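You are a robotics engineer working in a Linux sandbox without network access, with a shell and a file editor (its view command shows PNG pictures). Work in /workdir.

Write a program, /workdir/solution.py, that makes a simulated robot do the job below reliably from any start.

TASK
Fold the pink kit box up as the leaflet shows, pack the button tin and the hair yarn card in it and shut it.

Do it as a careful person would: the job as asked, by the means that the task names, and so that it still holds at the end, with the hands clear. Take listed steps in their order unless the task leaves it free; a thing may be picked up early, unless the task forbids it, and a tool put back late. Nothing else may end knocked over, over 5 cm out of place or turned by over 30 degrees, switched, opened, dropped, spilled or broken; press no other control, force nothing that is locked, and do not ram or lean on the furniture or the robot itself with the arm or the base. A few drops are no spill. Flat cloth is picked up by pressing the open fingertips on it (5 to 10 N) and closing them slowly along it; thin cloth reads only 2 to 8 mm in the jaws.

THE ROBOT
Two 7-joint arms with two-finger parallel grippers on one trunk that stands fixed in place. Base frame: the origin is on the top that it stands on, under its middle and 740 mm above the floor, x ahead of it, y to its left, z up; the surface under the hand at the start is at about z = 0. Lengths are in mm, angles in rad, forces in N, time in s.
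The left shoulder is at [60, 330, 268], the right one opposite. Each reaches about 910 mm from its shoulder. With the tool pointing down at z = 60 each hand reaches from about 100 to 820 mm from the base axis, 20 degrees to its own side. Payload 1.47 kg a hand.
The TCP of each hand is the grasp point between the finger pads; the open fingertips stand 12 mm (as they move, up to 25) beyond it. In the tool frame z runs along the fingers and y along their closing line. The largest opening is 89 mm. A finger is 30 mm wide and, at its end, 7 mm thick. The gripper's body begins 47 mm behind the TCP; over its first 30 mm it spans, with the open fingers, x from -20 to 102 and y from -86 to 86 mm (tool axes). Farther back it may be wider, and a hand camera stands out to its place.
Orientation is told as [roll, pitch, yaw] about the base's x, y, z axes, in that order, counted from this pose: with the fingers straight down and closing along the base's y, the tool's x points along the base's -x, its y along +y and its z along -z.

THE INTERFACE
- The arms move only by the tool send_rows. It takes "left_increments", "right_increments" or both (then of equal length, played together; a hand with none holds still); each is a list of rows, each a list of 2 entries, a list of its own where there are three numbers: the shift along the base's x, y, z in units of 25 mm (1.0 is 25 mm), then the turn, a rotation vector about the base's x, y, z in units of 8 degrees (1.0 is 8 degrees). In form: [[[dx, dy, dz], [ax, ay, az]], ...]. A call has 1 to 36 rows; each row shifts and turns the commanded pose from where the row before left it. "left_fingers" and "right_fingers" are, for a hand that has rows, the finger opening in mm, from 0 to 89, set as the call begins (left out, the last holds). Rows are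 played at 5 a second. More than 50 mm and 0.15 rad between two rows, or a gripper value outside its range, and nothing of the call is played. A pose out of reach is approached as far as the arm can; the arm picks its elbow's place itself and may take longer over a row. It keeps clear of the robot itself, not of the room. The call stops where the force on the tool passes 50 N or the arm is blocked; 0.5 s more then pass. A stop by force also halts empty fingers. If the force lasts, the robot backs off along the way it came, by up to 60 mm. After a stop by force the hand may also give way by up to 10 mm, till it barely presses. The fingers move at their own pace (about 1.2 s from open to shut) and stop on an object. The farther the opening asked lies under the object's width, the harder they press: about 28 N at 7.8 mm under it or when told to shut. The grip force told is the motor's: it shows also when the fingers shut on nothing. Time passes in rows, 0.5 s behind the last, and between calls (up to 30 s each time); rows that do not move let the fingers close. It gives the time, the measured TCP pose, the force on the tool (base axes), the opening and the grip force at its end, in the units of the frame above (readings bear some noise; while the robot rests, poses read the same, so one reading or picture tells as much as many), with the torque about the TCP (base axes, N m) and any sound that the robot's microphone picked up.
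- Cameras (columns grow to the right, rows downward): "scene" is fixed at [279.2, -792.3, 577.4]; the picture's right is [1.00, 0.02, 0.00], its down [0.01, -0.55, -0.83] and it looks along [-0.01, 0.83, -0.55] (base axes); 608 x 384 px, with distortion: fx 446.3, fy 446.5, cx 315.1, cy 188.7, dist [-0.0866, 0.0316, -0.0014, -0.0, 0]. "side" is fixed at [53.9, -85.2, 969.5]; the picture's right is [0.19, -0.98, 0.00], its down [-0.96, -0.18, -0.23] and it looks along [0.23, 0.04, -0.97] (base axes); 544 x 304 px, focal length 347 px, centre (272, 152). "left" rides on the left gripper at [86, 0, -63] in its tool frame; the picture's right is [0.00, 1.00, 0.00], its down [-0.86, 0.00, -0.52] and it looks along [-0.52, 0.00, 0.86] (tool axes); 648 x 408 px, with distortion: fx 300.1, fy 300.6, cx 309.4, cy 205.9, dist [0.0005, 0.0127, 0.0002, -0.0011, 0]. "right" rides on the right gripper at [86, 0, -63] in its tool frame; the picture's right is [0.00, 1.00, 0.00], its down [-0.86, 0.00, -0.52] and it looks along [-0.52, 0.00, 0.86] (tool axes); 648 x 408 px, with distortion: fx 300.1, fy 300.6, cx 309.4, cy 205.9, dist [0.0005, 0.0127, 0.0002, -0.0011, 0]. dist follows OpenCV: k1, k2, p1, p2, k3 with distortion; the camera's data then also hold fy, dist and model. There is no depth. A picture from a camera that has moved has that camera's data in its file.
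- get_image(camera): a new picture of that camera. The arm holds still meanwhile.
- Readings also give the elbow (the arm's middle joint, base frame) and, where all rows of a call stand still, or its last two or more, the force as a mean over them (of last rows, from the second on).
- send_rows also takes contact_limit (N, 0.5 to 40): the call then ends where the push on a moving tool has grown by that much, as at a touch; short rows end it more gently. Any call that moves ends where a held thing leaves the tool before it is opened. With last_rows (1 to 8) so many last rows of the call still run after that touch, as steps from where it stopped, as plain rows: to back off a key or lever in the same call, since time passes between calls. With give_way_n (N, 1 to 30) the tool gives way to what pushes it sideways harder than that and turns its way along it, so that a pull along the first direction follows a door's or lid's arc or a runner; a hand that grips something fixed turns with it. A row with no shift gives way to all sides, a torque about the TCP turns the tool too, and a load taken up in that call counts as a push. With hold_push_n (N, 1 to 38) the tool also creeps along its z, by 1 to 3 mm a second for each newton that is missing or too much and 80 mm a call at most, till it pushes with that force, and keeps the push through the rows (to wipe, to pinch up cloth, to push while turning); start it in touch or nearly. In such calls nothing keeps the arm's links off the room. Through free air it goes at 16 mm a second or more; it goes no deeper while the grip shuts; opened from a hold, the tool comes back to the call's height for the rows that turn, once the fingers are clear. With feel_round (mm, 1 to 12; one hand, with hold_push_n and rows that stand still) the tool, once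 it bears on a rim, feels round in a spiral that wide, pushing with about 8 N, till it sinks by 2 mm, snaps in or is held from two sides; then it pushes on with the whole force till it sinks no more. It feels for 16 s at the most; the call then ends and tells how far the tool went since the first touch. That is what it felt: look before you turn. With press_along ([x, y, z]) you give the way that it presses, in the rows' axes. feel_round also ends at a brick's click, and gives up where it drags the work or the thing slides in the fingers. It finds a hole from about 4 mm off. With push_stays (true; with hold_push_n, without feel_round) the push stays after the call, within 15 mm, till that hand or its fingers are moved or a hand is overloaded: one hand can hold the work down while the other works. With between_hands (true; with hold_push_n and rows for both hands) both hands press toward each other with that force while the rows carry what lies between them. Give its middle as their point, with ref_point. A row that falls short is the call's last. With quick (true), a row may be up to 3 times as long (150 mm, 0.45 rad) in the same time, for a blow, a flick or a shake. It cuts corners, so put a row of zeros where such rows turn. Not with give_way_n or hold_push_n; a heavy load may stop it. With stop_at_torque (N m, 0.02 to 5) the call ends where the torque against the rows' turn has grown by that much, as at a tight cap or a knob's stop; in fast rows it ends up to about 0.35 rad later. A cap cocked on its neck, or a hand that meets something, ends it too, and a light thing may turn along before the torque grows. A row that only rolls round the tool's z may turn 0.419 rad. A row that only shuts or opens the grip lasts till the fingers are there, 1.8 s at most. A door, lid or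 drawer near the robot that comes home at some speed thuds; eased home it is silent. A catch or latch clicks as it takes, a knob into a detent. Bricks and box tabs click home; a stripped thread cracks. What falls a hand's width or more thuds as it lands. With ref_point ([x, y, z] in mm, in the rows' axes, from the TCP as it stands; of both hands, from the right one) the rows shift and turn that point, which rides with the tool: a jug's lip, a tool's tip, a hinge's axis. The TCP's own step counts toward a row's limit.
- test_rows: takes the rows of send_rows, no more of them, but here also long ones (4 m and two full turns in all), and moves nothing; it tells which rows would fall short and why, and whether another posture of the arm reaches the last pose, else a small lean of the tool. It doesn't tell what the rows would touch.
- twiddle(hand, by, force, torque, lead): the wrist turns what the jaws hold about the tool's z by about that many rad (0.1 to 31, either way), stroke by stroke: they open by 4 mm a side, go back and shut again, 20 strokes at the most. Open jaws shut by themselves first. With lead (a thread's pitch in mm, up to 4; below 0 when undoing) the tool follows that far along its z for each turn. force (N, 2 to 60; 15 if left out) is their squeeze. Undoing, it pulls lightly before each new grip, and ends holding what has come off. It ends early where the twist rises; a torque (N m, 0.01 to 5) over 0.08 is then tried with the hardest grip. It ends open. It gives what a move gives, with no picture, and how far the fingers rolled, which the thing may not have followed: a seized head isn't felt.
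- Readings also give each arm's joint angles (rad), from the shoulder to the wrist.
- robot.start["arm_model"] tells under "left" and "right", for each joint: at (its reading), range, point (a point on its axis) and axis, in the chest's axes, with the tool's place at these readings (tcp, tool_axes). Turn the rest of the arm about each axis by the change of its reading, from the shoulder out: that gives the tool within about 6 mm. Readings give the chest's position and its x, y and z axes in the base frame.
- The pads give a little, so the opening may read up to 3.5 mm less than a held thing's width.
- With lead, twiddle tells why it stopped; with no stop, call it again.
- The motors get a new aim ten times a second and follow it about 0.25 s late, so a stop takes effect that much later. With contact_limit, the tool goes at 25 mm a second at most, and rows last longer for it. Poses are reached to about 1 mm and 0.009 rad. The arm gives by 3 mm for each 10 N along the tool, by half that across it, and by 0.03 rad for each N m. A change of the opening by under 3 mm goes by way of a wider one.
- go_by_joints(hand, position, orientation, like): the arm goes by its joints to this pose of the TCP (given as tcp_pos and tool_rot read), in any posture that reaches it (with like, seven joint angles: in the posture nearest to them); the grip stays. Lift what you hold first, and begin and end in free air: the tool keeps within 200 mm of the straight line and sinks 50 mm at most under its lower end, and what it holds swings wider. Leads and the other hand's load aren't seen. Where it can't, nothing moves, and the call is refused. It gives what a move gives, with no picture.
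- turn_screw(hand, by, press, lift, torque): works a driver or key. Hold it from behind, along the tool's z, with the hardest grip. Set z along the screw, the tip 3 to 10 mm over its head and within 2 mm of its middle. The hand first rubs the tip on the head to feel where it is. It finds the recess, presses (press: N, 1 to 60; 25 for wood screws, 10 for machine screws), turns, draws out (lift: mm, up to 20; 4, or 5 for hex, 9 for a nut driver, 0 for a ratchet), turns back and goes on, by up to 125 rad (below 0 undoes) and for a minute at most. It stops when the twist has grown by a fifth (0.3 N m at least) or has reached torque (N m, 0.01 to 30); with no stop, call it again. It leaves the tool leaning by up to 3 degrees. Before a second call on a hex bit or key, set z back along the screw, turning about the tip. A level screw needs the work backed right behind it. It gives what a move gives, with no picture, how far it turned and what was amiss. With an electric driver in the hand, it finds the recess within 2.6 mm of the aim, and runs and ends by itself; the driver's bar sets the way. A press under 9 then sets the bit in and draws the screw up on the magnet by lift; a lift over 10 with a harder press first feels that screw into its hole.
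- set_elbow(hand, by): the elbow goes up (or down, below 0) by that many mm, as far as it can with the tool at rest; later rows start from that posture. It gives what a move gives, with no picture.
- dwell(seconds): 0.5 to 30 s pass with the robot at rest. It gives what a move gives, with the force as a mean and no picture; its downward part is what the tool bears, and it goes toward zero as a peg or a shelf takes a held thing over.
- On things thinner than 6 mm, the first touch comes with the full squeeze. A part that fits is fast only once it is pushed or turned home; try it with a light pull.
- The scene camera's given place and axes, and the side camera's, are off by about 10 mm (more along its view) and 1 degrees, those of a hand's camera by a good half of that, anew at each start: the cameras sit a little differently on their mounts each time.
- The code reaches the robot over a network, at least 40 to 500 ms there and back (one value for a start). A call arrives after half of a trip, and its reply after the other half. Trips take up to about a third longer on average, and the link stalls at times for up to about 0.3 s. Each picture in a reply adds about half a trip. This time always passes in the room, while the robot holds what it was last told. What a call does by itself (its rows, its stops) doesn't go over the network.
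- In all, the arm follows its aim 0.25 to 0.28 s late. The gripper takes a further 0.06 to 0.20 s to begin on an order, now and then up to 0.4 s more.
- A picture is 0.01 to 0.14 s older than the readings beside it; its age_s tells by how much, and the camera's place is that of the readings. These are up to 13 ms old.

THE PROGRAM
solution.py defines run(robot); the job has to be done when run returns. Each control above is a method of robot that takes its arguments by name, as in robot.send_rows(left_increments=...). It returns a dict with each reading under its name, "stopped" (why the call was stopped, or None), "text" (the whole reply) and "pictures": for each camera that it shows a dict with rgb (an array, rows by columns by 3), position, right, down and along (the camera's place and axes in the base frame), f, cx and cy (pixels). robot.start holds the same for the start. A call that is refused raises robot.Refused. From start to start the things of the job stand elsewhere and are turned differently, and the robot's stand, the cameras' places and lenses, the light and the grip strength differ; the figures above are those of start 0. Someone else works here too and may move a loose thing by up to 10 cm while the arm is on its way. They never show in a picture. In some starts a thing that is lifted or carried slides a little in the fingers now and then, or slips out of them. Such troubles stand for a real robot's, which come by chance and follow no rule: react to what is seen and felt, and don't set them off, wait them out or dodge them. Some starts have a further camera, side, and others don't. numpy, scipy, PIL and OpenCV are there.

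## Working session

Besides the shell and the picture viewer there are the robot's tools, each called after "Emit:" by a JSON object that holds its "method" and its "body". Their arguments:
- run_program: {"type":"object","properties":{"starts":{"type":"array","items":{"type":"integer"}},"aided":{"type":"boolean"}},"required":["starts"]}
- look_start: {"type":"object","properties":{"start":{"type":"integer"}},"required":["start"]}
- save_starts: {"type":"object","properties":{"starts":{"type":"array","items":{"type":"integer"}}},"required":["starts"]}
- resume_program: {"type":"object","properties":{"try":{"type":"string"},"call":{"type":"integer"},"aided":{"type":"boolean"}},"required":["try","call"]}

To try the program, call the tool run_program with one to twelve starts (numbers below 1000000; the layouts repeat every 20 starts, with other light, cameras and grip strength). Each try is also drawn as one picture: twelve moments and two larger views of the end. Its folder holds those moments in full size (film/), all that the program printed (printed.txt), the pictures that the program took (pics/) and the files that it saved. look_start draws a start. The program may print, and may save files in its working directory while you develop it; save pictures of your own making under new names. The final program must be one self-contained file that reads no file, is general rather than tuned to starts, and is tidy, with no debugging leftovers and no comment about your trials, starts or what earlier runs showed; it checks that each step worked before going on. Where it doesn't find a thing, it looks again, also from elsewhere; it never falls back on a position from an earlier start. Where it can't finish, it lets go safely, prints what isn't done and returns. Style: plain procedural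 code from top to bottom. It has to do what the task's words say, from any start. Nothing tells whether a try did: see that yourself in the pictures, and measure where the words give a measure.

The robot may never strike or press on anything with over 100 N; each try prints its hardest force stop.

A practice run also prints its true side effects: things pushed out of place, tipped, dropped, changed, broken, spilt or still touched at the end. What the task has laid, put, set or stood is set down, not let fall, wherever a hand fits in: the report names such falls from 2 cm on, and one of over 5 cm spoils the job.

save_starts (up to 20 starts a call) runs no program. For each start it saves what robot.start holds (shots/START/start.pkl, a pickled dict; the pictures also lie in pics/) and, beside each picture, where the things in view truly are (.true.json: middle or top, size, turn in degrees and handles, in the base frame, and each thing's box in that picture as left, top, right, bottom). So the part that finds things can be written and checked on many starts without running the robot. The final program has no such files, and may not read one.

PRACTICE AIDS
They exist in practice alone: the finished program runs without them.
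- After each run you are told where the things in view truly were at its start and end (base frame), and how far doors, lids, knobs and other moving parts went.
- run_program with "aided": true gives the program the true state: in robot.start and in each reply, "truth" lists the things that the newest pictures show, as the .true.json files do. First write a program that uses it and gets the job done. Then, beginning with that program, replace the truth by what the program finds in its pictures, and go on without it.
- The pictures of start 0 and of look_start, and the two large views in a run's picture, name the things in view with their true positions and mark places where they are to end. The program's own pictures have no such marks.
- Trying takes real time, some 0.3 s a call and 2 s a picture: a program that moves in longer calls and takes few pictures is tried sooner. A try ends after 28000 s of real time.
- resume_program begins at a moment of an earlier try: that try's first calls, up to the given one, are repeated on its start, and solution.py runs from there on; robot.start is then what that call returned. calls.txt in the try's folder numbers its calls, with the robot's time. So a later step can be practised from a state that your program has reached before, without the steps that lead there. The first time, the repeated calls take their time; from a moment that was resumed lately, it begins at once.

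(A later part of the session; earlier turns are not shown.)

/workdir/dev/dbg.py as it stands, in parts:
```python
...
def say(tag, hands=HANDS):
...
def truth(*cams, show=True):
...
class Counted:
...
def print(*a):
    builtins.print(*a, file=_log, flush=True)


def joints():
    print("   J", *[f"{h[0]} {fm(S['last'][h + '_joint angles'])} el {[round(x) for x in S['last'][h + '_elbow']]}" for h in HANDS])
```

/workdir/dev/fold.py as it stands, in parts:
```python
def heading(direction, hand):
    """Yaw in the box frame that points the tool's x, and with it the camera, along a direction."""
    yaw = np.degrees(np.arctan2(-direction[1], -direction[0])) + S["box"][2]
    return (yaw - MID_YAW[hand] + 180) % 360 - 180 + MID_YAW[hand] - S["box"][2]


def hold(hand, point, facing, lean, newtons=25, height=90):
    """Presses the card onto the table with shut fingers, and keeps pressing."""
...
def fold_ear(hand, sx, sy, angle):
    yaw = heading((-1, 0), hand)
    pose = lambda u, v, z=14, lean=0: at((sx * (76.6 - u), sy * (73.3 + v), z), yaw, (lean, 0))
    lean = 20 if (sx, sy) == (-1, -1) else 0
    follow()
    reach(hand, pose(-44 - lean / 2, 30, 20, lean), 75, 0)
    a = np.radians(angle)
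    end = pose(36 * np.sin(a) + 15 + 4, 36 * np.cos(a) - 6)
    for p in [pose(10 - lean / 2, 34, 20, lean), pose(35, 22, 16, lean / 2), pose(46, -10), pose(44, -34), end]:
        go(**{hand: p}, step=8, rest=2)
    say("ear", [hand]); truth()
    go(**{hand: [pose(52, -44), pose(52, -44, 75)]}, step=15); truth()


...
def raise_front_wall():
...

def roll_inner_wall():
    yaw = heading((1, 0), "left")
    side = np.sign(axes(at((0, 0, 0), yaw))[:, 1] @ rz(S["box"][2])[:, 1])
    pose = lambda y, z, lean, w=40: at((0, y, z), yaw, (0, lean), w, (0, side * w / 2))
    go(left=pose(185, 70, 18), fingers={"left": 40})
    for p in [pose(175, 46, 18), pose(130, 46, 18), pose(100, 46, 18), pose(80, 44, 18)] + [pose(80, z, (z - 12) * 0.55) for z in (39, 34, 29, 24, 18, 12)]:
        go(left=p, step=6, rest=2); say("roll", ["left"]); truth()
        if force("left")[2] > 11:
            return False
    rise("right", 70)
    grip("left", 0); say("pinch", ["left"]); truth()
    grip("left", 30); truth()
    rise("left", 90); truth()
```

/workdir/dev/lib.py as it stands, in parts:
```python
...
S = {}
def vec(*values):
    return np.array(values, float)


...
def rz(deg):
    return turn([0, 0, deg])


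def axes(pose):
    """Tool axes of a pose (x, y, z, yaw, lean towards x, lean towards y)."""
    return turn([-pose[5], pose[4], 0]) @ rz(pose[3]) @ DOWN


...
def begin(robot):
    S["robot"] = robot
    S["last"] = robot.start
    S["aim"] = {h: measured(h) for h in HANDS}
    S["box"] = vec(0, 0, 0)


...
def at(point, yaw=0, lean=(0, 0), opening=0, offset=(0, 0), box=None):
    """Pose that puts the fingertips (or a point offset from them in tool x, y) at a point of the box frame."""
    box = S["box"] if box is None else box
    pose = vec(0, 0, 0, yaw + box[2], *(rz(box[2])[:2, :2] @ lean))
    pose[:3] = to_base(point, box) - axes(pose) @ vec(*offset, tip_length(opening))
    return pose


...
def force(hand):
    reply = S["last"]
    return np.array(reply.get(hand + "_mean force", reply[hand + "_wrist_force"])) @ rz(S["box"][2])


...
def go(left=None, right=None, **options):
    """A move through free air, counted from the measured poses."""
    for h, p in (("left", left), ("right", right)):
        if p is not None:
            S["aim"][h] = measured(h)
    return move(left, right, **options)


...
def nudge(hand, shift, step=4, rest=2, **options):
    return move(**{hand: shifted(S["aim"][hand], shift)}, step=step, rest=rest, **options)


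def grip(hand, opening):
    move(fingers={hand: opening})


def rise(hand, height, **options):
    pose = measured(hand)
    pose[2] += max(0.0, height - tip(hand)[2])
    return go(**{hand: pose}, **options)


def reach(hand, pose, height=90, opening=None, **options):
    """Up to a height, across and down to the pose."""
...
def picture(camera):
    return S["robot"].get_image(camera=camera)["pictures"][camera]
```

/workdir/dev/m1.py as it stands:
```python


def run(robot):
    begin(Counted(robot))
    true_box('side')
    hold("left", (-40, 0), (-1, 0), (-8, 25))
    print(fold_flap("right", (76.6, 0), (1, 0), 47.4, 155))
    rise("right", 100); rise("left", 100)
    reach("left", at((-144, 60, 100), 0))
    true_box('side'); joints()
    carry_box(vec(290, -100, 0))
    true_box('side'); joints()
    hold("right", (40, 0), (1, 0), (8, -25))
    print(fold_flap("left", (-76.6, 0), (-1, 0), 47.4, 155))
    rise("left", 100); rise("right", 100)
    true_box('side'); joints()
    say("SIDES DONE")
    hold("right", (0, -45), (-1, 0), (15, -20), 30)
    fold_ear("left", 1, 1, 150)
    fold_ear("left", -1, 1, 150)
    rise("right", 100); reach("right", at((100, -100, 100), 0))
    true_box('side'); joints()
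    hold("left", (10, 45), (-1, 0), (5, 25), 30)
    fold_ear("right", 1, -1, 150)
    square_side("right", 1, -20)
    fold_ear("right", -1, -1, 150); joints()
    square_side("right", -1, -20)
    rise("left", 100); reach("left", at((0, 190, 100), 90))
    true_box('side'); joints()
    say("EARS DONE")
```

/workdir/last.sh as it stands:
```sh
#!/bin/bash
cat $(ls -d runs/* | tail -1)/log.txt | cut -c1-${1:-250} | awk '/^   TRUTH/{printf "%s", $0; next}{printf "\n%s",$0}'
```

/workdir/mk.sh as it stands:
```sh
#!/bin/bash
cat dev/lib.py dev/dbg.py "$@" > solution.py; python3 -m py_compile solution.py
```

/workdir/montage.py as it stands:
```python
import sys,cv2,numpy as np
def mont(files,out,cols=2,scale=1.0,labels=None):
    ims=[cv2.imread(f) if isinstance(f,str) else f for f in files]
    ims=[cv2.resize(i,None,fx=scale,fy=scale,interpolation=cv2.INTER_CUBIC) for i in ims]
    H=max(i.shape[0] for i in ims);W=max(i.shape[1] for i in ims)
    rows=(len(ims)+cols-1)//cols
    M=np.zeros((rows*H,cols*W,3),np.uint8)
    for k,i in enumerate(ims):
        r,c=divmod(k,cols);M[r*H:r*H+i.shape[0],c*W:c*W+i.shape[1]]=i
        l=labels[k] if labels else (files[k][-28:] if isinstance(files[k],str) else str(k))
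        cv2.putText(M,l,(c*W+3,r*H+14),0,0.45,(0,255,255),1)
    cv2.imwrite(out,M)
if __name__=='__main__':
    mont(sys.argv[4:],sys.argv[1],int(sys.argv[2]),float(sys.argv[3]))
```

```bash
cd /workdir && ./last.sh
```

```text
   TRUTH [305.0, -100.0, 1.0] -179.0 0 fw=91.4 iw=67.0 lbe=81.6 lfe=99.9 ls=83.1 rbe=85.1 rfe=100.6 rs=83.4 wt=30.5
[164] roll | l 1.1 59.8 36.8 e 1.1 -1.9 3.6 F -3.1 3.5 17.2 w42.9 g11.4     TRUTH iw=79.7 lfe=98.9 rfe=99.1 wt=27.1
[165] roll | l 0.9 63.0 31.0 e 0.8 -0.6 3.0 F -1.6 1.9 19.5 w39.8 g15.6     TRUTH fw=88.9 iw=107.6 lfe=89.4 ls=84.3 rfe=89.4 rs=84.3 wt=28.9
[166] roll | l 1.2 62.3 25.2 e 1.1 -3.6 1.7 F -1.2 -2.5 22.9 w41.6 g20.8     TRUTH iw=113.0 ls=84.9 rs=84.9
[167] roll | l 1.3 62.8 22.9 e 1.2 -5.9 2.6 F 3.0 -12.7 19.8 w41.6 g20.7     TRUTH [305.0, -100.0, 1.0] -180.0 0 iw=117.3 ls=85.6 rs=85.6 wt=29.7
[168] roll | l 0.6 66.8 18.4 e 0.6 -5.1 0.1 F 5.4 -23.3 15.1 w42.0 g19.5     TRUTH [304.0, -96.0, 1.0] -180.0 0 fw=89.9 iw=122.2 ls=86.3 rs=86.3 wt=32.1
[169] roll | l 0.1 70.8 17.1 e 0.1 -4.0 0.0 F 4.5 -30.5 13.3 w41.2 g20.3     TRUTH [303.0, -93.0, 1.0] 180.0 0 iw=123.3 ls=86.9 rs=86.9 wt=39.6
[171] pinch | l -2.6 88.3 9.1 e -2.3 12.9 -8.4 F 0.6 -0.3 11.6 w44.3 g17.0     TRUTH [301.0, -78.0, 8.0] 180.0 5 bw=-2.4 lbe=65.6 lid=-1.2 wt=44.6   TRUTH [301.0, -76.0, 2.0] 180.0 0 bw=-0.8 lid=0.0   TRUTH ls=87.6 rs=87.6
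```

```bash
cd /workdir && ls runs/020_start7/pics; python3 montage.py v/a.png 2 1 runs/020_start7/pics/*left.png runs/019_start7/pics/*left.png runs/020_start7/pics/*scene.png
```

```text
202_side.json
202_side.png
211_left.json
211_left.png
214_side.json
214_side.png
215_scene.json
215_scene.png
216_left.json
216_left.png
```

View /workdir/v/a.png

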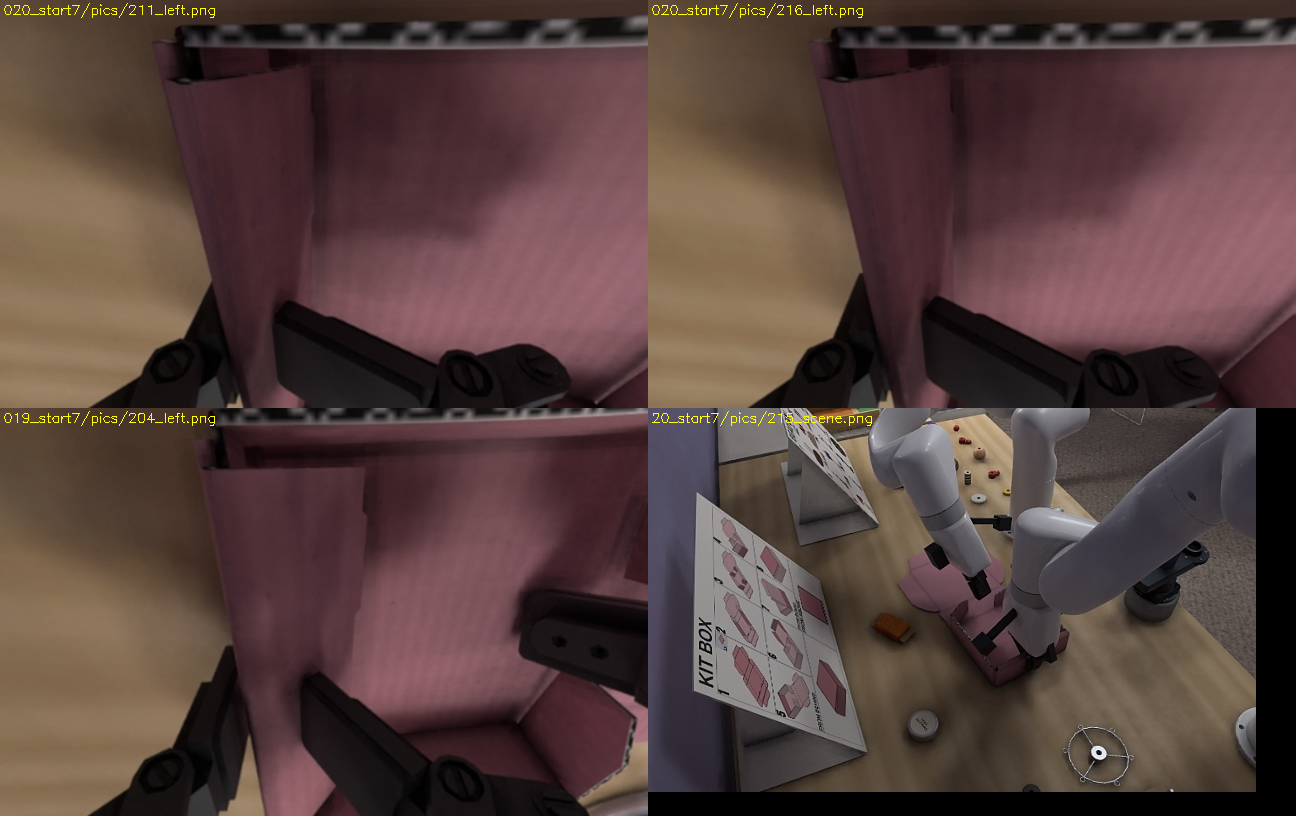

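```bash
cd /workdir
python3 - <<'E'
s=open('dev/fold.py').read()
s=s.replace("reach(hand, pose(-44 - lean / 2, 30, 20, lean), 75, 0)","reach(hand, pose(-50 - lean / 2, 24, 20, lean), 75, 0)")
i=s.index('def roll_inner_wall')
s=s[:i]+'''def roll_inner_wall():
    yaw = heading((1, 0), "left")
    side = np.sign(axes(at((0, 0, 0), yaw))[:, 1] @ rz(S["box"][2])[:, 1])
    pose = lambda y, z, lean, w: at((0, y, z), yaw, (0, lean), w, (0, side * w / 2))
    go(left=pose(190, 60, 33, 50), fingers={"left": 50})
    for p in [pose(180, 38, 33, 50), pose(130, 38, 33, 50), pose(100, 38, 33, 50), pose(80, 36, 33, 50), pose(80, 29, 33, 50), pose(80, 23, 33, 50)]:
        go(left=p, step=6, rest=2); say("roll", ["left"]); truth()
        if force("left")[2] > 13:
            return False
    for w, z, lean in ((46, 19, 31), (42, 17, 27), (37, 17, 22), (32, 17, 18), (27, 17, 14), (22, 17, 10), (17, 16, 5), (12, 15, 0)):
        go(left=pose(79.5, z, lean, w), fingers={"left": w}, step=6, rest=2); say("roll", ["left"]); truth()
    picture("left")
    rise("right", 70)
    grip("left", 0); say("pinch", ["left"]); truth()
    picture("left")
    grip("left", 30); truth()
'''
open('dev/fold.py','w').write(s)
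s=open('dev/m1.py').read()
s=s.replace("155","157").replace(", 150)",", 159)").replace('hold("left", (10, 45), (-1, 0), (5, 25), 30)','hold("left", (0, 135), (-1, 0), (0, 10), 30)').replace("; joints()","")
s+='''    hold("right", (0, -15), (-1, 0), (12, -12), 30)
    print(raise_front_wall())
    roll_inner_wall()
    truth('side', 'scene', 'left')
'''
open('dev/m1.py','w').write(s)
E
./mk.sh dev/fold.py dev/m1.py
```

```text
(no output)
```

Emit:
{"method": "run_program", "body": {"starts": [7], "aided": true}}

```text
start 7: the program ran to its end; ended at 360 s after 177 calls; force stops 0; side effects: kit box front is still touched; kit box inner is still touched; picture: runs/021_start7/film.png
truly, at the start (base frame, mm): pink kit box middle [283.0, -113.0, 2.0], turned 166.0 degrees; button tin middle [521.0, 6.0, 10.0], turned 100.0 degrees; pink kit box inside top [283.0, -114.0, 3.0], turned 166.0 degrees; hair yarn card middle [473.0, -210.0, 10.0], turned -64.0 degrees; kit box leaflet middle [678.0, -223.0, 133.0], turned -99.0 degrees; pink kit box inner wall middle [322.0, 36.0, 2.0], turned to 0.0 degrees (shut 90.0, open 0.0); pink kit box wall top middle [315.0, 11.0, 2.0], turned to -0.0 degrees (shut 90.0, open 0.0); pink kit box left lid wing middle [321.0, -327.0, 2.0], turned to 0.0 degrees (shut 90.0, open 0.0); pink kit box left front ear middle [406.0, -38.0, 2.0], turned to -0.0 degrees (shut 90.0, open 0.0); thumb nut middle [440.0, 184.0, 8.0], turned -99.0 degrees; pink kit box front wall middle [308.0, -15.0, 2.0], turned to -0.0 degrees (shut 90.0, open 0.0); thread guide ring middle [315.0, 189.0, 6.0], turned -99.0 degrees; pink kit box left back ear middle [355.0, -234.0, 2.0], turned to 0.0 degrees (shut 90.0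, open 0.0); thick mast rod middle [445.0, 275.0, 54.0], turned -99.0 degrees; spool pin middle [390.0, 283.0, 40.0], turned -99.0 degrees; white mast rod middle [499.0, 266.0, 53.0], turned -99.0 degrees
truly, at the end (base frame, mm): pink kit box middle [301.0, -95.0, 2.0], turned -179.0 degrees; button tin middle [521.0, 6.0, 10.0], turned 100.0 degrees; pink kit box inside top [301.0, -96.0, 3.0], turned -179.0 degrees; hair yarn card middle [473.0, -210.0, 10.0], turned -64.0 degrees; pink kit box inner wall middle [300.0, -32.0, 34.0], turned to 110.3 degrees (shut 90.0, open 0.0); pink kit box wall top middle [300.0, -18.0, 51.0], turned to 39.8 degrees (shut 90.0, open 0.0); pink kit box front wall middle [300.0, -17.0, 25.0], turned to 87.4 degrees (shut 90.0, open 0.0); pink kit box right front ear middle [252.0, -22.0, 25.0], turned to 89.4 degrees (shut 90.0, open 0.0); pink kit box left front ear middle [348.0, -20.0, 25.0], turned to 89.4 degrees (shut 90.0, open 0.0); pink kit box left back ear middle [353.0, -169.0, 25.0], turned to 85.2 degrees (shut 90.0, open 0.0); pink kit box right back ear middle [252.0, -170.0, 25.0], turned to 87.3 degrees (shut 90.0, open 0.0); pink kit box left side middle [378.0, -93.0, 25.0], turned to 89.3 degrees (shut 90.0, open 0.0); pink kit box right side middle [224.0, -96.0, 25.0], turned to 89.3 degrees (shut 90.0, open 0.0); pink kit box back wall middle [303.0, -195.0, 2.0], turned to 0.0 degrees (shut 90.0, open 0.0); pink kit box lid middle [304.0, -290.0, 2.0], turned to -0.0 degrees (shut 90.0, open 0.0); pink kit box left lid wing middle [394.0, -291.0, 2.0], turned to 0.0 degrees (shut 90.0, open 0.0)
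truly, parts that move: pink kit box inner wall turns from 90 (shut) to 0 (open) degrees: 0 at the start, 0 to 132.8 on the way, 110.3 at the end; pink kit box wall top turns from 90 (shut) to 0 (open) degrees: -0 at the start, -1 to 56.8 on the way, 39.8 at the end; pink kit box left lid wing turns from 90 (shut) to 0 (open) degrees: 0 at the start, 0 to 0 on the way, 0 at the end; pink kit box left front ear turns from 90 (shut) to 0 (open) degrees: -0 at the start, -72 to 159.3 on the way, 89.4 at the end; pink kit box front wall turns from 90 (shut) to 0 (open) degrees: -0 at the start, -0.2 to 90.7 on the way, 87.4 at the end; pink kit box left back ear turns from 90 (shut) to 0 (open) degrees: 0 at the start, -71.9 to 159.2 on the way, 85.2 at the end; pink kit box right side turns from 90 (shut) to 0 (open) degrees: -0 at the start, -0 to 158.9 on the way, 89.3 at the end; pink kit box right front ear turns from 90 (shut) to 0 (open) degrees: -0 at the start, -71.6 to 160.3 on the way, 89.4 at the end
```

```bash
cd /workdir && ./last.sh | grep -v "over |.*=1[13][0-9]\.[0-9]$" | cut -c1-200
```

```text
   TRUTH [283.0, -113.0, 2.0] 166.0 0 
   BOX 283.0 -112.6 -14.6
[4] hold | l -39.6 0.2 4.7 e 0.5 0.3 -7.3 F -4.6 6.9 20.6  
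[16] edge | l -39.1 -1.1 4.9 e 0.9 -0.9 -7.1 F -4.6 5.8 25.4 | r 139.8 1.1 0.5 e 7.3 1.0 2.4 F 14.1 -0.7 0.9     TRUTH [282.0, -115.0, 2.0] 166.0 0 ls=23.3
[25] up | r 92.1 -1.4 39.4 e 0.5 -1.2 0.0 F 3.2 -2.0 0.6     TRUTH [283.0, -115.0, 2.0] 166.0 0 ls=93.2
[28] over | r 61.2 0.5 23.6 e 2.8 0.5 3.1 F 5.6 -3.3 12.3     TRUTH [283.0, -115.0, 1.0] 166.0 0 lbe=-17.8 lfe=-17.8 ls=143.2
[29] over | r 58.2 0.6 19.8 e 1.2 0.5 1.7 F 8.8 -4.0 14.0     TRUTH lbe=-39.8 lfe=-39.8 ls=150.3
[30] over | r 55.5 0.5 14.4 e -0.4 0.5 -1.3 F 8.7 -0.1 8.7     TRUTH lbe=-71.1 lfe=-71.2 ls=158.8
[31] over | r 54.1 0.5 14.9 e -1.6 0.4 -0.8 F 6.8 1.4 7.1     TRUTH lbe=-71.9 lfe=-72.0   TRUTH [283.0, -115.0, 2.0] 166.0 0 lbe=-36.9 lfe=-36.9 ls=90.9
True   TRUTH 
   BOX 282.6 -114.9 -14.1
[39] gripped | l -143.9 63.0 99.6 e 0.6 1.8 -0.4 F 0.1 0.2 0.2 | r 78.6 1.0 15.3 e 0.6 0.9 0.5 F 0.1 0.2 0.1 w3.0 g25.5     TRUTH [285.0, -115.0, 2.0] 166.0 0 ls=89.9
[40] moved | l -143.8 63.1 99.7 e 0.7 1.8 -0.3 F 0.1 0.0 0.9 | r 78.9 33.0 15.7 e -0.3 -2.2 -0.3 F -0.8 -0.8 -0.1 w3.0 g25.2     TRUTH [291.0, -103.0, 2.0] -180.0 0 
   BOX 291.1 -103.4 -0.0
[46] hold | r 40.3 0.1 4.7 e 0.3 0.1 -7.2 F -6.5 -5.0 22.4  
[61] edge | l -132.4 -1.1 0.2 e -9.4 -1.2 -0.2 F -14.0 1.4 6.3 | r 45.9 1.1 4.6 e 5.5 1.0 -7.3 F 0.7 -1.0 24.9     TRUTH [301.0, -102.0, 2.0] -180.0 0 ls=91.7 rs=25.8
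[70] up | l -93.2 -1.2 40.8 e -1.5 -1.3 1.4 F -3.2 1.4 -0.2     TRUTH [300.0, -102.0, 2.0] -180.0 0 rs=89.2
[73] over | l -59.2 -0.5 23.4 e -1.0 -0.5 2.9 F -6.7 1.1 11.1     TRUTH rbe=-18.1 rfe=-18.2 rs=143.3
[74] over | l -56.6 -0.3 20.0 e 0.2 -0.2 1.9 F -7.1 2.2 15.6     TRUTH rbe=-36.8 rfe=-36.8 rs=149.6
[75] over | l -53.8 -0.7 14.2 e 2.0 -0.8 -1.5 F -4.4 -0.2 10.8     TRUTH rbe=-71.1 rfe=-71.2 rs=158.8
[76] over | l -54.4 0.5 14.7 e 1.3 0.5 -1.0 F -0.7 -3.1 7.5     TRUTH rbe=-70.3 rfe=-70.3 rs=158.0   TRUTH [300.0, -102.0, 2.0] -180.0 0 rbe=-36.1 rfe=-36.1 rs=90.3
True   TRUTH [295.0, -103.0, 2.0] -179.0 0 ls=91.0
   BOX 294.9 -103.1 0.6
[80] SIDES DONE | l -101.1 5.4 98.8 e -0.6 1.2 -1.2 F -0.0 -0.8 -0.4 | r 35.5 -1.3 91.1 e -9.1 -1.7 -8.9 F -0.7 -0.3 0.1  
[82] hold | r 0.5 -45.3 6.0 e 0.2 -0.5 -6.0 F -5.5 -6.1 25.6  
[88] ear | l 44.4 34.4 14.5 e -0.3 0.6 0.5 F -0.5 -0.2 0.1     TRUTH [296.0, -102.0, 1.0] -179.0 0 lfe=159.3 ls=85.1   TRUTH lfe=85.7 ls=81.8
[95] ear | l -44.7 34.3 13.8 e -0.0 0.5 -0.2 F 0.4 0.1 0.1     TRUTH [296.0, -101.0, 1.0] -179.0 0 rfe=160.3 rs=84.8   TRUTH rfe=86.2 rs=81.6   TRUTH [296.0, -102.0, 2.0] -179.0 0 
   BOX 296.3 -101.9 0.8
[101] hold | l 1.7 133.4 2.7 e 1.7 -1.5 -9.3 F -4.8 6.5 25.1  
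[107] ear | r 43.8 -33.9 13.6 e -0.8 -0.2 -0.4 F -0.2 0.2 -0.0     TRUTH [298.0, -105.0, 2.0] -179.0 0 iw=1.1 lbe=159.2 ls=86.7 wt=-0.9   TRUTH lbe=85.5
[110] square | r 94.7 -19.0 29.5 e 1.7 1.0 -0.5 F 0.7 0.4 -0.1     TRUTH ls=90.7   TRUTH 
[117] ear | r -44.3 -34.5 13.8 e 0.5 -0.8 -0.2 F 0.3 0.4 -0.2     TRUTH [299.0, -105.0, 2.0] -179.0 0 rbe=162.5 rs=85.6   TRUTH rbe=87.5 rs=84.4
[120] square | r -93.2 -19.4 29.7 e -0.2 0.6 -0.3 F -0.2 0.1 0.2     TRUTH rs=87.7   TRUTH    TRUTH [298.0, -105.0, 2.0] -179.0 0 
   BOX 298.3 -104.9 0.9
[124] EARS DONE | l 0.3 194.0 100.2 e 1.6 1.5 0.2 F -0.2 0.1 -0.3 | r -111.4 -16.4 73.8 e -0.0 0.9 -1.2 F -0.1 -0.5 -0.0  
[126] hold | r 0.6 -15.9 5.4 e 0.4 -1.0 -6.6 F -5.6 -7.2 25.4  
[136] edge | l 0.8 191.8 0.0 e 0.7 7.9 0.1 F 1.0 13.0 5.9 | r 1.5 -15.0 5.5 e 1.2 -0.1 -6.5 F -4.6 -5.6 28.5     TRUTH [300.0, -104.0, 1.0] -179.0 0 iw=22.5 wt=5.8
[146] front | l -0.2 186.0 3.7 e -0.3 0.6 -0.6 F -0.1 0.5 0.0     TRUTH 
[147] front | l 0.3 180.0 18.2 e 0.4 -0.2 0.0 F -1.2 2.8 1.4     TRUTH fw=4.0 iw=28.8 wt=8.9
[148] front | l -0.1 173.1 33.4 e -0.0 0.1 0.7 F 0.3 1.4 -0.2     TRUTH fw=9.3 iw=32.6 wt=11.1
[149] front | l -0.5 160.9 46.0 e -0.6 -0.5 -1.0 F 0.0 1.5 -0.7     TRUTH fw=14.1 iw=40.5 wt=14.7
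[150] front | l 0.4 147.9 56.2 e 0.4 0.7 -0.2 F -0.9 1.4 0.4     TRUTH fw=21.5 iw=45.2 wt=16.8
[151] front | l 0.7 128.9 64.3 e 0.7 -0.7 1.3 F -0.2 2.7 2.0     TRUTH fw=31.6 iw=53.7 ls=90.1 wt=20.0
[152] front | l -0.5 92.4 65.3 e -0.6 0.7 0.8 F 1.7 2.7 1.2     TRUTH fw=54.6 iw=72.7 lfe=86.9 ls=89.1 wt=21.5
[153] front | l -0.5 67.7 60.3 e -0.4 -0.8 -1.1 F -0.6 0.1 2.1     TRUTH fw=77.2 iw=74.5 lfe=88.6 rfe=88.3 wt=20.1   TRUTH fw=37.0 iw=40.2 lfe=85.6 rfe=86.1 wt=9.1
True
[156] roll | l 0.1 159.2 52.1 e 0.2 0.2 0.4 F 0.0 -0.2 -0.1 w50.3 g0.0     TRUTH 
[157] roll | l 0.4 109.0 52.9 e 0.3 -0.0 1.2 F 1.4 0.9 1.8 w50.3 g0.4     TRUTH fw=61.4 iw=59.6 lfe=87.1 ls=88.4 wt=14.2
[158] roll | l -0.4 77.9 50.4 e -0.5 -1.1 -1.3 F -0.1 1.1 1.1 w50.3 g0.2     TRUTH fw=87.7 iw=57.2 lfe=89.4 rfe=89.4 rs=87.1 wt=14.9
[159] roll | l 0.4 59.5 50.3 e 0.4 0.5 0.6 F 0.5 0.6 1.4 w50.3 g0.6     TRUTH [301.0, -104.0, 1.0] -179.0 0 fw=90.5 iw=61.3 wt=15.6
[160] roll | l 0.0 59.9 42.2 e -0.0 0.7 -0.4 F 1.4 -0.4 2.2 w50.5 g1.4     TRUTH fw=88.9 iw=73.3 wt=17.6
[161] roll | l 0.1 58.3 37.4 e 0.1 -0.8 0.7 F 0.6 -0.2 2.4 w50.5 g0.4     TRUTH [301.0, -103.0, 1.0] -178.0 0 fw=90.5 iw=76.8 wt=19.2
[162] roll | l 0.2 60.8 30.1 e 0.3 0.9 -0.8 F 0.5 0.0 2.5 w46.8 g0.5     TRUTH fw=88.8 iw=92.2
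[163] roll | l -0.0 61.1 26.9 e 0.1 0.4 0.3 F -0.1 0.2 2.3 w42.3 g1.5     TRUTH fw=85.9 iw=102.6 wt=18.3
[164] roll | l -0.1 62.0 23.7 e -0.3 -0.5 -0.2 F 0.3 1.9 2.3 w37.8 g2.0     TRUTH fw=87.1 iw=111.1
[165] roll | l -0.6 64.3 21.8 e -0.5 0.1 -0.2 F 1.4 1.2 0.9 w32.3 g3.4     TRUTH iw=120.0 wt=17.7
[166] roll | l -0.5 66.6 20.2 e -0.3 0.2 -0.0 F -0.7 2.1 0.5 w26.3 g2.4     TRUTH fw=89.4 iw=129.2 rs=88.2
[167] roll | l -0.2 67.8 19.2 e -0.1 -0.8 0.3 F -2.5 3.0 2.6 w23.0 g4.4     TRUTH fw=90.4 iw=132.8 wt=19.1
[168] roll | l -0.0 69.6 17.9 e -0.1 -1.4 1.2 F -4.2 -0.3 5.5 w19.6 g9.4     TRUTH [301.0, -103.0, 1.0] -179.0 0 iw=131.2 wt=27.4
[169] roll | l 0.2 72.5 16.0 e 0.3 -1.1 1.1 F -3.8 -2.2 6.8 w14.8 g9.9     TRUTH iw=126.7 rs=89.0 wt=41.9
[172] pinch | l 1.4 75.6 14.3 e 1.4 2.0 -0.8 F -1.1 0.1 3.3 w9.5 g27.9     TRUTH [302.0, -103.0, 2.0] -179.0 1 bw=-0.8 iw=123.8 ls=89.3 wt=54.8   TRUTH [301.0, -95.0, 2.0] -179.0 0 bw=0.0 fw=87.4 iw=1
```

```bash
cd /workdir && cat > dev/m3.py <<'E'


def run(robot):
    begin(Counted(robot, 172))
    S["box"] = vec(302, -103, 1)
    truth('side')
    for k in range(7):
        nudge("left", (0, 0, -2.5)); say("down", ["left"]); truth()
        if force("left")[2] > 36:
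            break
    picture("left")
    nudge("left", (0, 0, 7)); say("up", ["left"]); truth()
    grip("left", 20); truth()
    grip("left", 50); truth()
    truth('side', 'scene', 'left')
E
./mk.sh dev/fold.py dev/m3.py
```

```text
(no output)
```

Emit:
{"method": "resume_program", "body": {"try": "021_start7", "call": 172, "aided": true}}

```text
start 7: the program ran to its end; ended at 366 s after 14 calls; force stops 0; side effects: kit box roll is still touched; picture: runs/022_start7/film.png
truly, at the start (base frame, mm): pink kit box middle [283.0, -113.0, 2.0], turned 166.0 degrees; button tin middle [521.0, 6.0, 10.0], turned 100.0 degrees; pink kit box inside top [283.0, -114.0, 3.0], turned 166.0 degrees; hair yarn card middle [473.0, -210.0, 10.0], turned -64.0 degrees; kit box leaflet middle [678.0, -223.0, 133.0], turned -99.0 degrees; pink kit box inner wall middle [322.0, 36.0, 2.0], turned to 0.0 degrees (shut 90.0, open 0.0); pink kit box wall top middle [315.0, 11.0, 2.0], turned to -0.0 degrees (shut 90.0, open 0.0); pink kit box left lid wing middle [321.0, -327.0, 2.0], turned to 0.0 degrees (shut 90.0, open 0.0); pink kit box left front ear middle [406.0, -38.0, 2.0], turned to -0.0 degrees (shut 90.0, open 0.0); thumb nut middle [440.0, 184.0, 8.0], turned -99.0 degrees; pink kit box front wall middle [308.0, -15.0, 2.0], turned to -0.0 degrees (shut 90.0, open 0.0); thread guide ring middle [315.0, 189.0, 6.0], turned -99.0 degrees; pink kit box left back ear middle [355.0, -234.0, 2.0], turned to 0.0 degrees (shut 90.0, open 0.0); thick mast rod middle [445.0, 275.0, 54.0], turned -99.0 degrees; spool pin middle [390.0, 283.0, 40.0], turned -99.0 degrees; white mast rod middle [499.0, 266.0, 53.0], turned -99.0 degrees
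truly, at the end (base frame, mm): pink kit box middle [303.0, -109.0, 2.0], turned -179.0 degrees; button tin middle [521.0, 6.0, 10.0], turned 100.0 degrees; pink kit box inside top [303.0, -110.0, 3.0], turned -179.0 degrees; hair yarn card middle [473.0, -210.0, 10.0], turned -64.0 degrees; pink kit box inner wall middle [302.0, -29.0, 52.0], turned to 77.2 degrees (shut 90.0, open 0.0); pink kit box front wall middle [302.0, -19.0, 21.0], turned to 56.4 degrees (shut 90.0, open 0.0); pink kit box wall top middle [302.0, -6.0, 44.0], turned to 34.3 degrees (shut 90.0, open 0.0); pink kit box right front ear middle [255.0, -35.0, 25.0], turned to 87.9 degrees (shut 90.0, open 0.0); pink kit box left front ear middle [349.0, -34.0, 25.0], turned to 87.9 degrees (shut 90.0, open 0.0); pink kit box left back ear middle [353.0, -183.0, 25.0], turned to 85.2 degrees (shut 90.0, open 0.0); pink kit box right back ear middle [254.0, -184.0, 25.0], turned to 86.5 degrees (shut 90.0, open 0.0); pink kit box left side middle [379.0, -108.0, 25.0], turned to 90.4 degrees (shut 90.0, open 0.0); pink kit box right side middle [226.0, -109.0, 25.0], turned to 90.3 degrees (shut 90.0, open 0.0); pink kit box back wall middle [304.0, -209.0, 2.0], turned to 0.0 degrees (shut 90.0, open 0.0); pink kit box lid middle [305.0, -304.0, 2.0], turned to -0.0 degrees (shut 90.0, open 0.0); pink kit box left lid wing middle [395.0, -306.0, 2.0], turned to 0.0 degrees (shut 90.0, open 0.0)
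truly, parts that move: pink kit box inner wall turns from 90 (shut) to 0 (open) degrees: 0 at the start, 0 to 135.4 on the way, 77.2 at the end; pink kit box wall top turns from 90 (shut) to 0 (open) degrees: -0 at the start, -1 to 61.1 on the way, 34.3 at the end; pink kit box left lid wing turns from 90 (shut) to 0 (open) degrees: 0 at the start, 0 to 0 on the way, 0 at the end; pink kit box left front ear turns from 90 (shut) to 0 (open) degrees: -0 at the start, -72.1 to 158.6 on the way, 87.9 at the end; pink kit box front wall turns from 90 (shut) to 0 (open) degrees: -0 at the start, -0.1 to 90.7 on the way, 56.4 at the end; pink kit box left back ear turns from 90 (shut) to 0 (open) degrees: 0 at the start, -72.1 to 159.1 on the way, 85.2 at the end; pink kit box right side turns from 90 (shut) to 0 (open) degrees: -0 at the start, -0 to 158.7 on the way, 90.3 at the end; pink kit box right front ear turns from 90 (shut) to 0 (open) degrees: -0 at the start, -71.1 to 161.4 on the way, 87.9 at the end
```

```bash
cd /workdir && ./last.sh
```

```text
   TRUTH [302.0, -103.0, 2.0] -179.0 1 bw=-0.9 fw=90.7 iw=124.5 lbe=85.4 lfe=90.0 ls=90.3 rbe=86.7 rfe=90.0 rs=90.3 wt=51.8
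[174] down | l 0.0 73.7 14.0 e 0.1 0.9 1.1 F -1.9 1.9 8.4 w8.9 g26.8     TRUTH [302.0, -103.0, 2.0] -179.0 0 iw=121.4 wt=57.9
[175] down | l 0.1 73.6 14.0 e 0.2 0.8 3.6 F -3.9 3.4 13.7 w8.9 g26.4     TRUTH bw=-0.2 iw=120.8 wt=58.5
[176] down | l 0.2 73.5 13.9 e 0.3 0.7 6.0 F -4.9 4.3 20.0 w8.9 g26.5     TRUTH wt=59.1
[177] down | l 0.3 73.4 13.8 e 0.4 0.6 8.4 F -6.2 7.0 25.7 w8.9 g26.7     TRUTH [303.0, -103.0, 2.0] -179.0 0 iw=119.8
[178] down | l 0.5 73.3 13.7 e 0.6 0.5 10.8 F -8.9 8.8 33.5 w8.9 g26.2     TRUTH wt=60.2
[179] down | l 0.9 73.0 12.1 e 1.1 0.3 11.7 F -9.2 9.7 36.4 w8.9 g26.7     TRUTH iw=118.8
[181] up | l 1.1 72.9 12.1 e 1.3 0.2 4.7 F 0.1 2.1 14.7 w8.9 g27.1     TRUTH wt=61.1   TRUTH [303.0, -98.0, 2.0] -179.0 0 fw=89.1 iw=113.7 wt=49.2   TRUTH [303.0, -108.0, 2.0] -179.0 0 fw=56.7 iw=77.2 lfe=87.9 rfe=87.9 wt=34.3   TRUTH [303.0, -109.0, 2.0] -179.0 0 
```

```bash
cd /workdir && cat > dev/m3.py <<'E'


def run(robot):
    begin(Counted(robot, 172))
    S["box"] = vec(302, -103, 1)
    truth('side')
    go(left=S["aim"]["left"] + vec(0, 0, 0, 0, 0, 0), fingers={"left": 14}); truth()
    yaw = heading((1, 0), "left")
    go(left=[at((0, 73, 15), yaw, opening=14), at((-25, 73, 15), yaw, (-20, 0), 14)], step=8); say("slid"); truth()
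    grip("left", 7); say("light"); truth()
E
cat > dev/m3.py <<'E'


def run(robot):
    begin(Counted(robot, 172))
    S["box"] = vec(302, -103, 1)
    truth('side')
    yaw = heading((1, 0), "right")
    pose = lambda z, y=66: at((62, y, z), yaw, (30, -25), offset=(15, 0))
    go(right=[at((60, -20, 80), yaw, (20, -20)), pose(75), pose(60)]); say("over"); joints()
    grip("left", 7); say("light"); truth()
    for k in range(12):
        nudge("right", (0, 0, -2.5)); say("down"); truth()
        if force("right")[2] > 36:
            break
    picture("left")
    nudge("right", (0, 0, 25)); say("up"); truth()
    grip("left", 20); truth()
    grip("left", 50); truth()
    truth('side', 'scene', 'left')
E
./mk.sh dev/fold.py dev/m3.py
```

```text
(no output)
```

Emit:
{"method": "resume_program", "body": {"try": "021_start7", "call": 172, "aided": true}}

```text
start 7: the program ran to its end; ended at 382 s after 22 calls; force stops 1, the hardest at 77 N; side effects: kit box roll is still touched; picture: runs/023_start7/film.png
truly, at the start (base frame, mm): pink kit box middle [283.0, -113.0, 2.0], turned 166.0 degrees; button tin middle [521.0, 6.0, 10.0], turned 100.0 degrees; pink kit box inside top [283.0, -114.0, 3.0], turned 166.0 degrees; hair yarn card middle [473.0, -210.0, 10.0], turned -64.0 degrees; kit box leaflet middle [678.0, -223.0, 133.0], turned -99.0 degrees; pink kit box inner wall middle [322.0, 36.0, 2.0], turned to 0.0 degrees (shut 90.0, open 0.0); pink kit box wall top middle [315.0, 11.0, 2.0], turned to -0.0 degrees (shut 90.0, open 0.0); pink kit box left lid wing middle [321.0, -327.0, 2.0], turned to 0.0 degrees (shut 90.0, open 0.0); pink kit box left front ear middle [406.0, -38.0, 2.0], turned to -0.0 degrees (shut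 90.0, open 0.0); thumb nut middle [440.0, 184.0, 8.0], turned -99.0 degrees; pink kit box front wall middle [308.0, -15.0, 2.0], turned to -0.0 degrees (shut 90.0, open 0.0); thread guide ring middle [315.0, 189.0, 6.0], turned -99.0 degrees; pink kit box left back ear middle [355.0, -234.0, 2.0], turned to 0.0 degrees (shut 90.0, open 0.0); thick mast rod middle [445.0, 275.0, 54.0], turned -99.0 degrees; spool pin middle [390.0, 283.0, 40.0], turned -99.0 degrees; white mast rod middle [499.0, 266.0, 53.0], turned -99.0 degrees
truly, at the end (base frame, mm): pink kit box middle [317.0, -96.0, 2.0], turned -175.0 degrees; button tin middle [521.0, 6.0, 10.0], turned 100.0 degrees; pink kit box inside top [318.0, -97.0, 3.0], turned -175.0 degrees; hair yarn card middle [473.0, -210.0, 10.0], turned -64.0 degrees; pink kit box inner wall middle [311.0, -17.0, 53.0], turned to 77.2 degrees (shut 90.0, open 0.0); pink kit box wall top middle [309.0, 6.0, 44.0], turned to 33.5 degrees (shut 90.0, open 0.0); pink kit box front wall middle [310.0, -7.0, 21.0], turned to 56.9 degrees (shut 90.0, open 0.0); pink kit box left front ear middle [358.0, -18.0, 25.0], turned to 87.9 degrees (shut 90.0, open 0.0); pink kit box right back ear middle [274.0, -175.0, 25.0], turned to 86.2 degrees (shut 90.0, open 0.0); pink kit box left back ear middle [374.0, -167.0, 25.0], turned to 84.9 degrees (shut 90.0, open 0.0); pink kit box right side middle [241.0, -102.0, 25.0], turned to 90.3 degrees (shut 90.0, open 0.0); pink kit box left side middle [394.0, -89.0, 25.0], turned to 90.3 degrees (shut 90.0, open 0.0); pink kit box back wall middle [326.0, -196.0, 2.0], turned to 0.0 degrees (shut 90.0, open 0.0); pink kit box lid middle [334.0, -290.0, 2.0], turned to -0.0 degrees (shut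 90.0, open 0.0); thread guide ring middle [315.0, 189.0, 6.0], turned -99.0 degrees; pink kit box right lid wing middle [245.0, -301.0, 2.0], turned to 0.0 degrees (shut 90.0, open 0.0)
truly, parts that move: pink kit box inner wall turns from 90 (shut) to 0 (open) degrees: 0 at the start, 0 to 125.8 on the way, 77.2 at the end; pink kit box wall top turns from 90 (shut) to 0 (open) degrees: -0 at the start, -0 to 59.8 on the way, 33.5 at the end; pink kit box left lid wing turns from 90 (shut) to 0 (open) degrees: 0 at the start, 0 to 0 on the way, 0 at the end; pink kit box left front ear turns from 90 (shut) to 0 (open) degrees: -0 at the start, -0 to 90 on the way, 87.9 at the end; pink kit box front wall turns from 90 (shut) to 0 (open) degrees: -0 at the start, -0 to 90.7 on the way, 56.9 at the end; pink kit box left back ear turns from 90 (shut) to 0 (open) degrees: 0 at the start, 0 to 85.4 on the way, 84.9 at the end; pink kit box right front ear turns from 90 (shut) to 0 (open) degrees: 90 at the start, 87.9 to 90 on the way, 87.9 at the end; pink kit box right back ear turns from 90 (shut) to 0 (open) degrees: 86.7 at the start, 86.2 to 86.7 on the way, 86.2 at the end
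```

```bash
cd /workdir && ./last.sh
```

```text
   TRUTH [302.0, -103.0, 2.0] -179.0 1 bw=-0.9 fw=90.7 iw=124.5 lbe=85.4 lfe=90.0 ls=90.3 rbe=86.7 rfe=90.0 rs=90.3 wt=51.7
[174] CUT | r 10.5 -14.3 72.3 e 13.2 2.5 12.3 F -0.6 -0.4 -0.4 stopped in row 14 (right hand): the force on the tool passed its limit ['stops so far: 1, the hardest at 77 N']
[174] over | l 6.8 82.6 16.6 e 11.0 11.2 0.8 F -2.1 -1.0 -0.6 w9.2 g26.6 | r 10.5 -14.3 72.3 e 0.0 0.0 0.0 F -0.6 -0.4 -0.4 stopped in row 14 (right hand): the force on the tool passed its limit 
   J l -1.0 -0.7 1.9 2.3 1.1 1.1 0.2 el [0, 120, 474] r 1.8 -1.0 -1.4 2.7 -0.8 0.9 -0.7 el [159, -553, 438]
[175] light | l 8.7 84.1 18.2 e 12.9 12.9 2.4 F 0.2 0.9 -0.2 w9.2 g7.4 | r 9.0 -14.4 72.8 e -0.9 0.3 0.5 F -0.4 -0.6 0.7     TRUTH [316.0, -92.0, 9.0] -175.0 2 bw=-2.8 iw=120.0 lid=-1.4 wt=59.3
[176] down | l 8.8 84.0 18.4 e 13.0 12.8 2.6 F 0.3 0.8 -0.2 w9.2 g6.9 | r 8.7 -14.5 69.9 e -1.2 0.2 0.1 F 0.2 -1.0 0.3     TRUTH 
[177] down | l 8.6 84.2 18.1 e 12.8 13.0 2.3 F 0.3 0.8 0.2 w9.2 g7.7 | r 8.9 -14.5 68.2 e -1.0 0.1 0.9 F -0.1 -0.7 0.5     TRUTH 
[178] down | l 8.7 84.2 18.2 e 12.9 13.0 2.4 F 0.1 1.3 0.0 w9.2 g7.8 | r 8.9 -14.6 65.4 e -1.0 0.0 0.6 F -0.1 -1.2 0.8     TRUTH 
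[179] down | l 8.7 84.1 18.0 e 12.9 13.0 2.2 F -0.2 1.4 -0.2 w9.2 g7.3 | r 9.2 -14.7 62.7 e -0.7 -0.2 0.3 F -0.1 -1.4 1.5     TRUTH 
[180] down | l 8.5 84.2 17.8 e 12.7 13.1 2.0 F -0.3 1.9 -0.1 w9.2 g7.3 | r 8.6 -14.6 60.9 e -1.3 -0.1 1.0 F 0.3 -2.0 1.8     TRUTH [316.0, -92.0, 9.0] -175.0 3 
[181] down | l 8.7 84.3 17.8 e 12.9 13.2 2.0 F 0.0 2.2 -0.2 w9.2 g7.8 | r 9.1 -14.5 58.0 e -0.8 -0.1 0.6 F -0.4 -2.5 1.8     TRUTH 
[182] down | l 8.7 84.4 17.7 e 12.9 13.4 1.9 F 0.2 2.8 0.6 w9.2 g7.4 | r 9.0 -14.3 55.4 e -1.0 0.1 0.5 F -0.3 -3.0 2.2     TRUTH 
[183] down | l 8.6 84.6 17.6 e 12.8 13.6 1.8 F -0.1 3.1 -0.2 w9.2 g6.9 | r 8.4 -14.0 53.4 e -1.6 0.3 1.0 F -0.5 -3.0 2.5     TRUTH 
[184] down | l 8.6 84.6 17.6 e 12.8 13.6 1.8 F 0.1 2.9 -0.0 w9.2 g7.4 | r 8.7 -14.3 51.1 e -1.3 0.0 1.2 F -0.2 -3.7 2.8     TRUTH 
[185] down | l 8.5 84.7 17.4 e 12.7 13.7 1.6 F 0.2 3.3 -0.0 w9.2 g7.1 | r 8.8 -14.3 48.8 e -1.2 -0.1 1.4 F -0.3 -3.6 2.9     TRUTH 
[186] down | l 8.6 84.5 17.1 e 12.8 13.5 1.3 F -0.1 3.7 -0.1 w9.2 g7.4 | r 8.7 -14.7 46.5 e -1.2 -0.4 1.5 F 0.0 -4.2 3.3     TRUTH 
[187] down | l 8.4 84.5 16.8 e 12.7 13.5 1.0 F 0.1 4.4 0.3 w9.2 g7.7 | r 9.2 -14.7 44.0 e -0.8 -0.5 1.5 F -0.4 -4.2 3.7     TRUTH [316.0, -92.0, 8.0] -175.0 3 
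[189] up | l 8.8 83.7 18.1 e 13.0 12.6 2.3 F -0.1 1.8 0.2 w9.2 g6.9 | r 9.2 -14.2 67.2 e -0.7 0.4 -0.1 F -0.3 -2.1 -0.6     TRUTH [317.0, -93.0, 9.0] -175.0 3    TRUTH [316.0, -87.0, 2.0] -175.0 0 bw=0.4 fw=89.0 iw=114.1 lid=-0.0 wt=47.4   TRUTH [317.0, -96.0, 2.0] -175.0 0 fw=56.9 iw=77.2 lfe=87.9 rfe=87.9 wt=33.5   TRUTH 
```

```bash
cd /workdir && python3 - <<'E'
import cv2,glob,numpy as np
from montage import mont
ims=[]
for f,box in (('runs/020_start7/pics/215_scene.png',(200,0,420,290)),('shots/8/pics/000_scene.png',None),('shots/1/pics/000_scene.png',None),('shots/12/pics/000_scene.png',None)):
    i=cv2.imread(f)
    if i is None: print(f,glob.glob(f.rsplit('/',1)[0]+'/*')); continue
    if box: i=cv2.resize(i[box[1]:box[3],box[0]:box[2]],None,fx=1.4,fy=1.4)
    ims.append(i)
mont(ims,'v/a.png',2,1.0)
E
```

```text
(no output)
```

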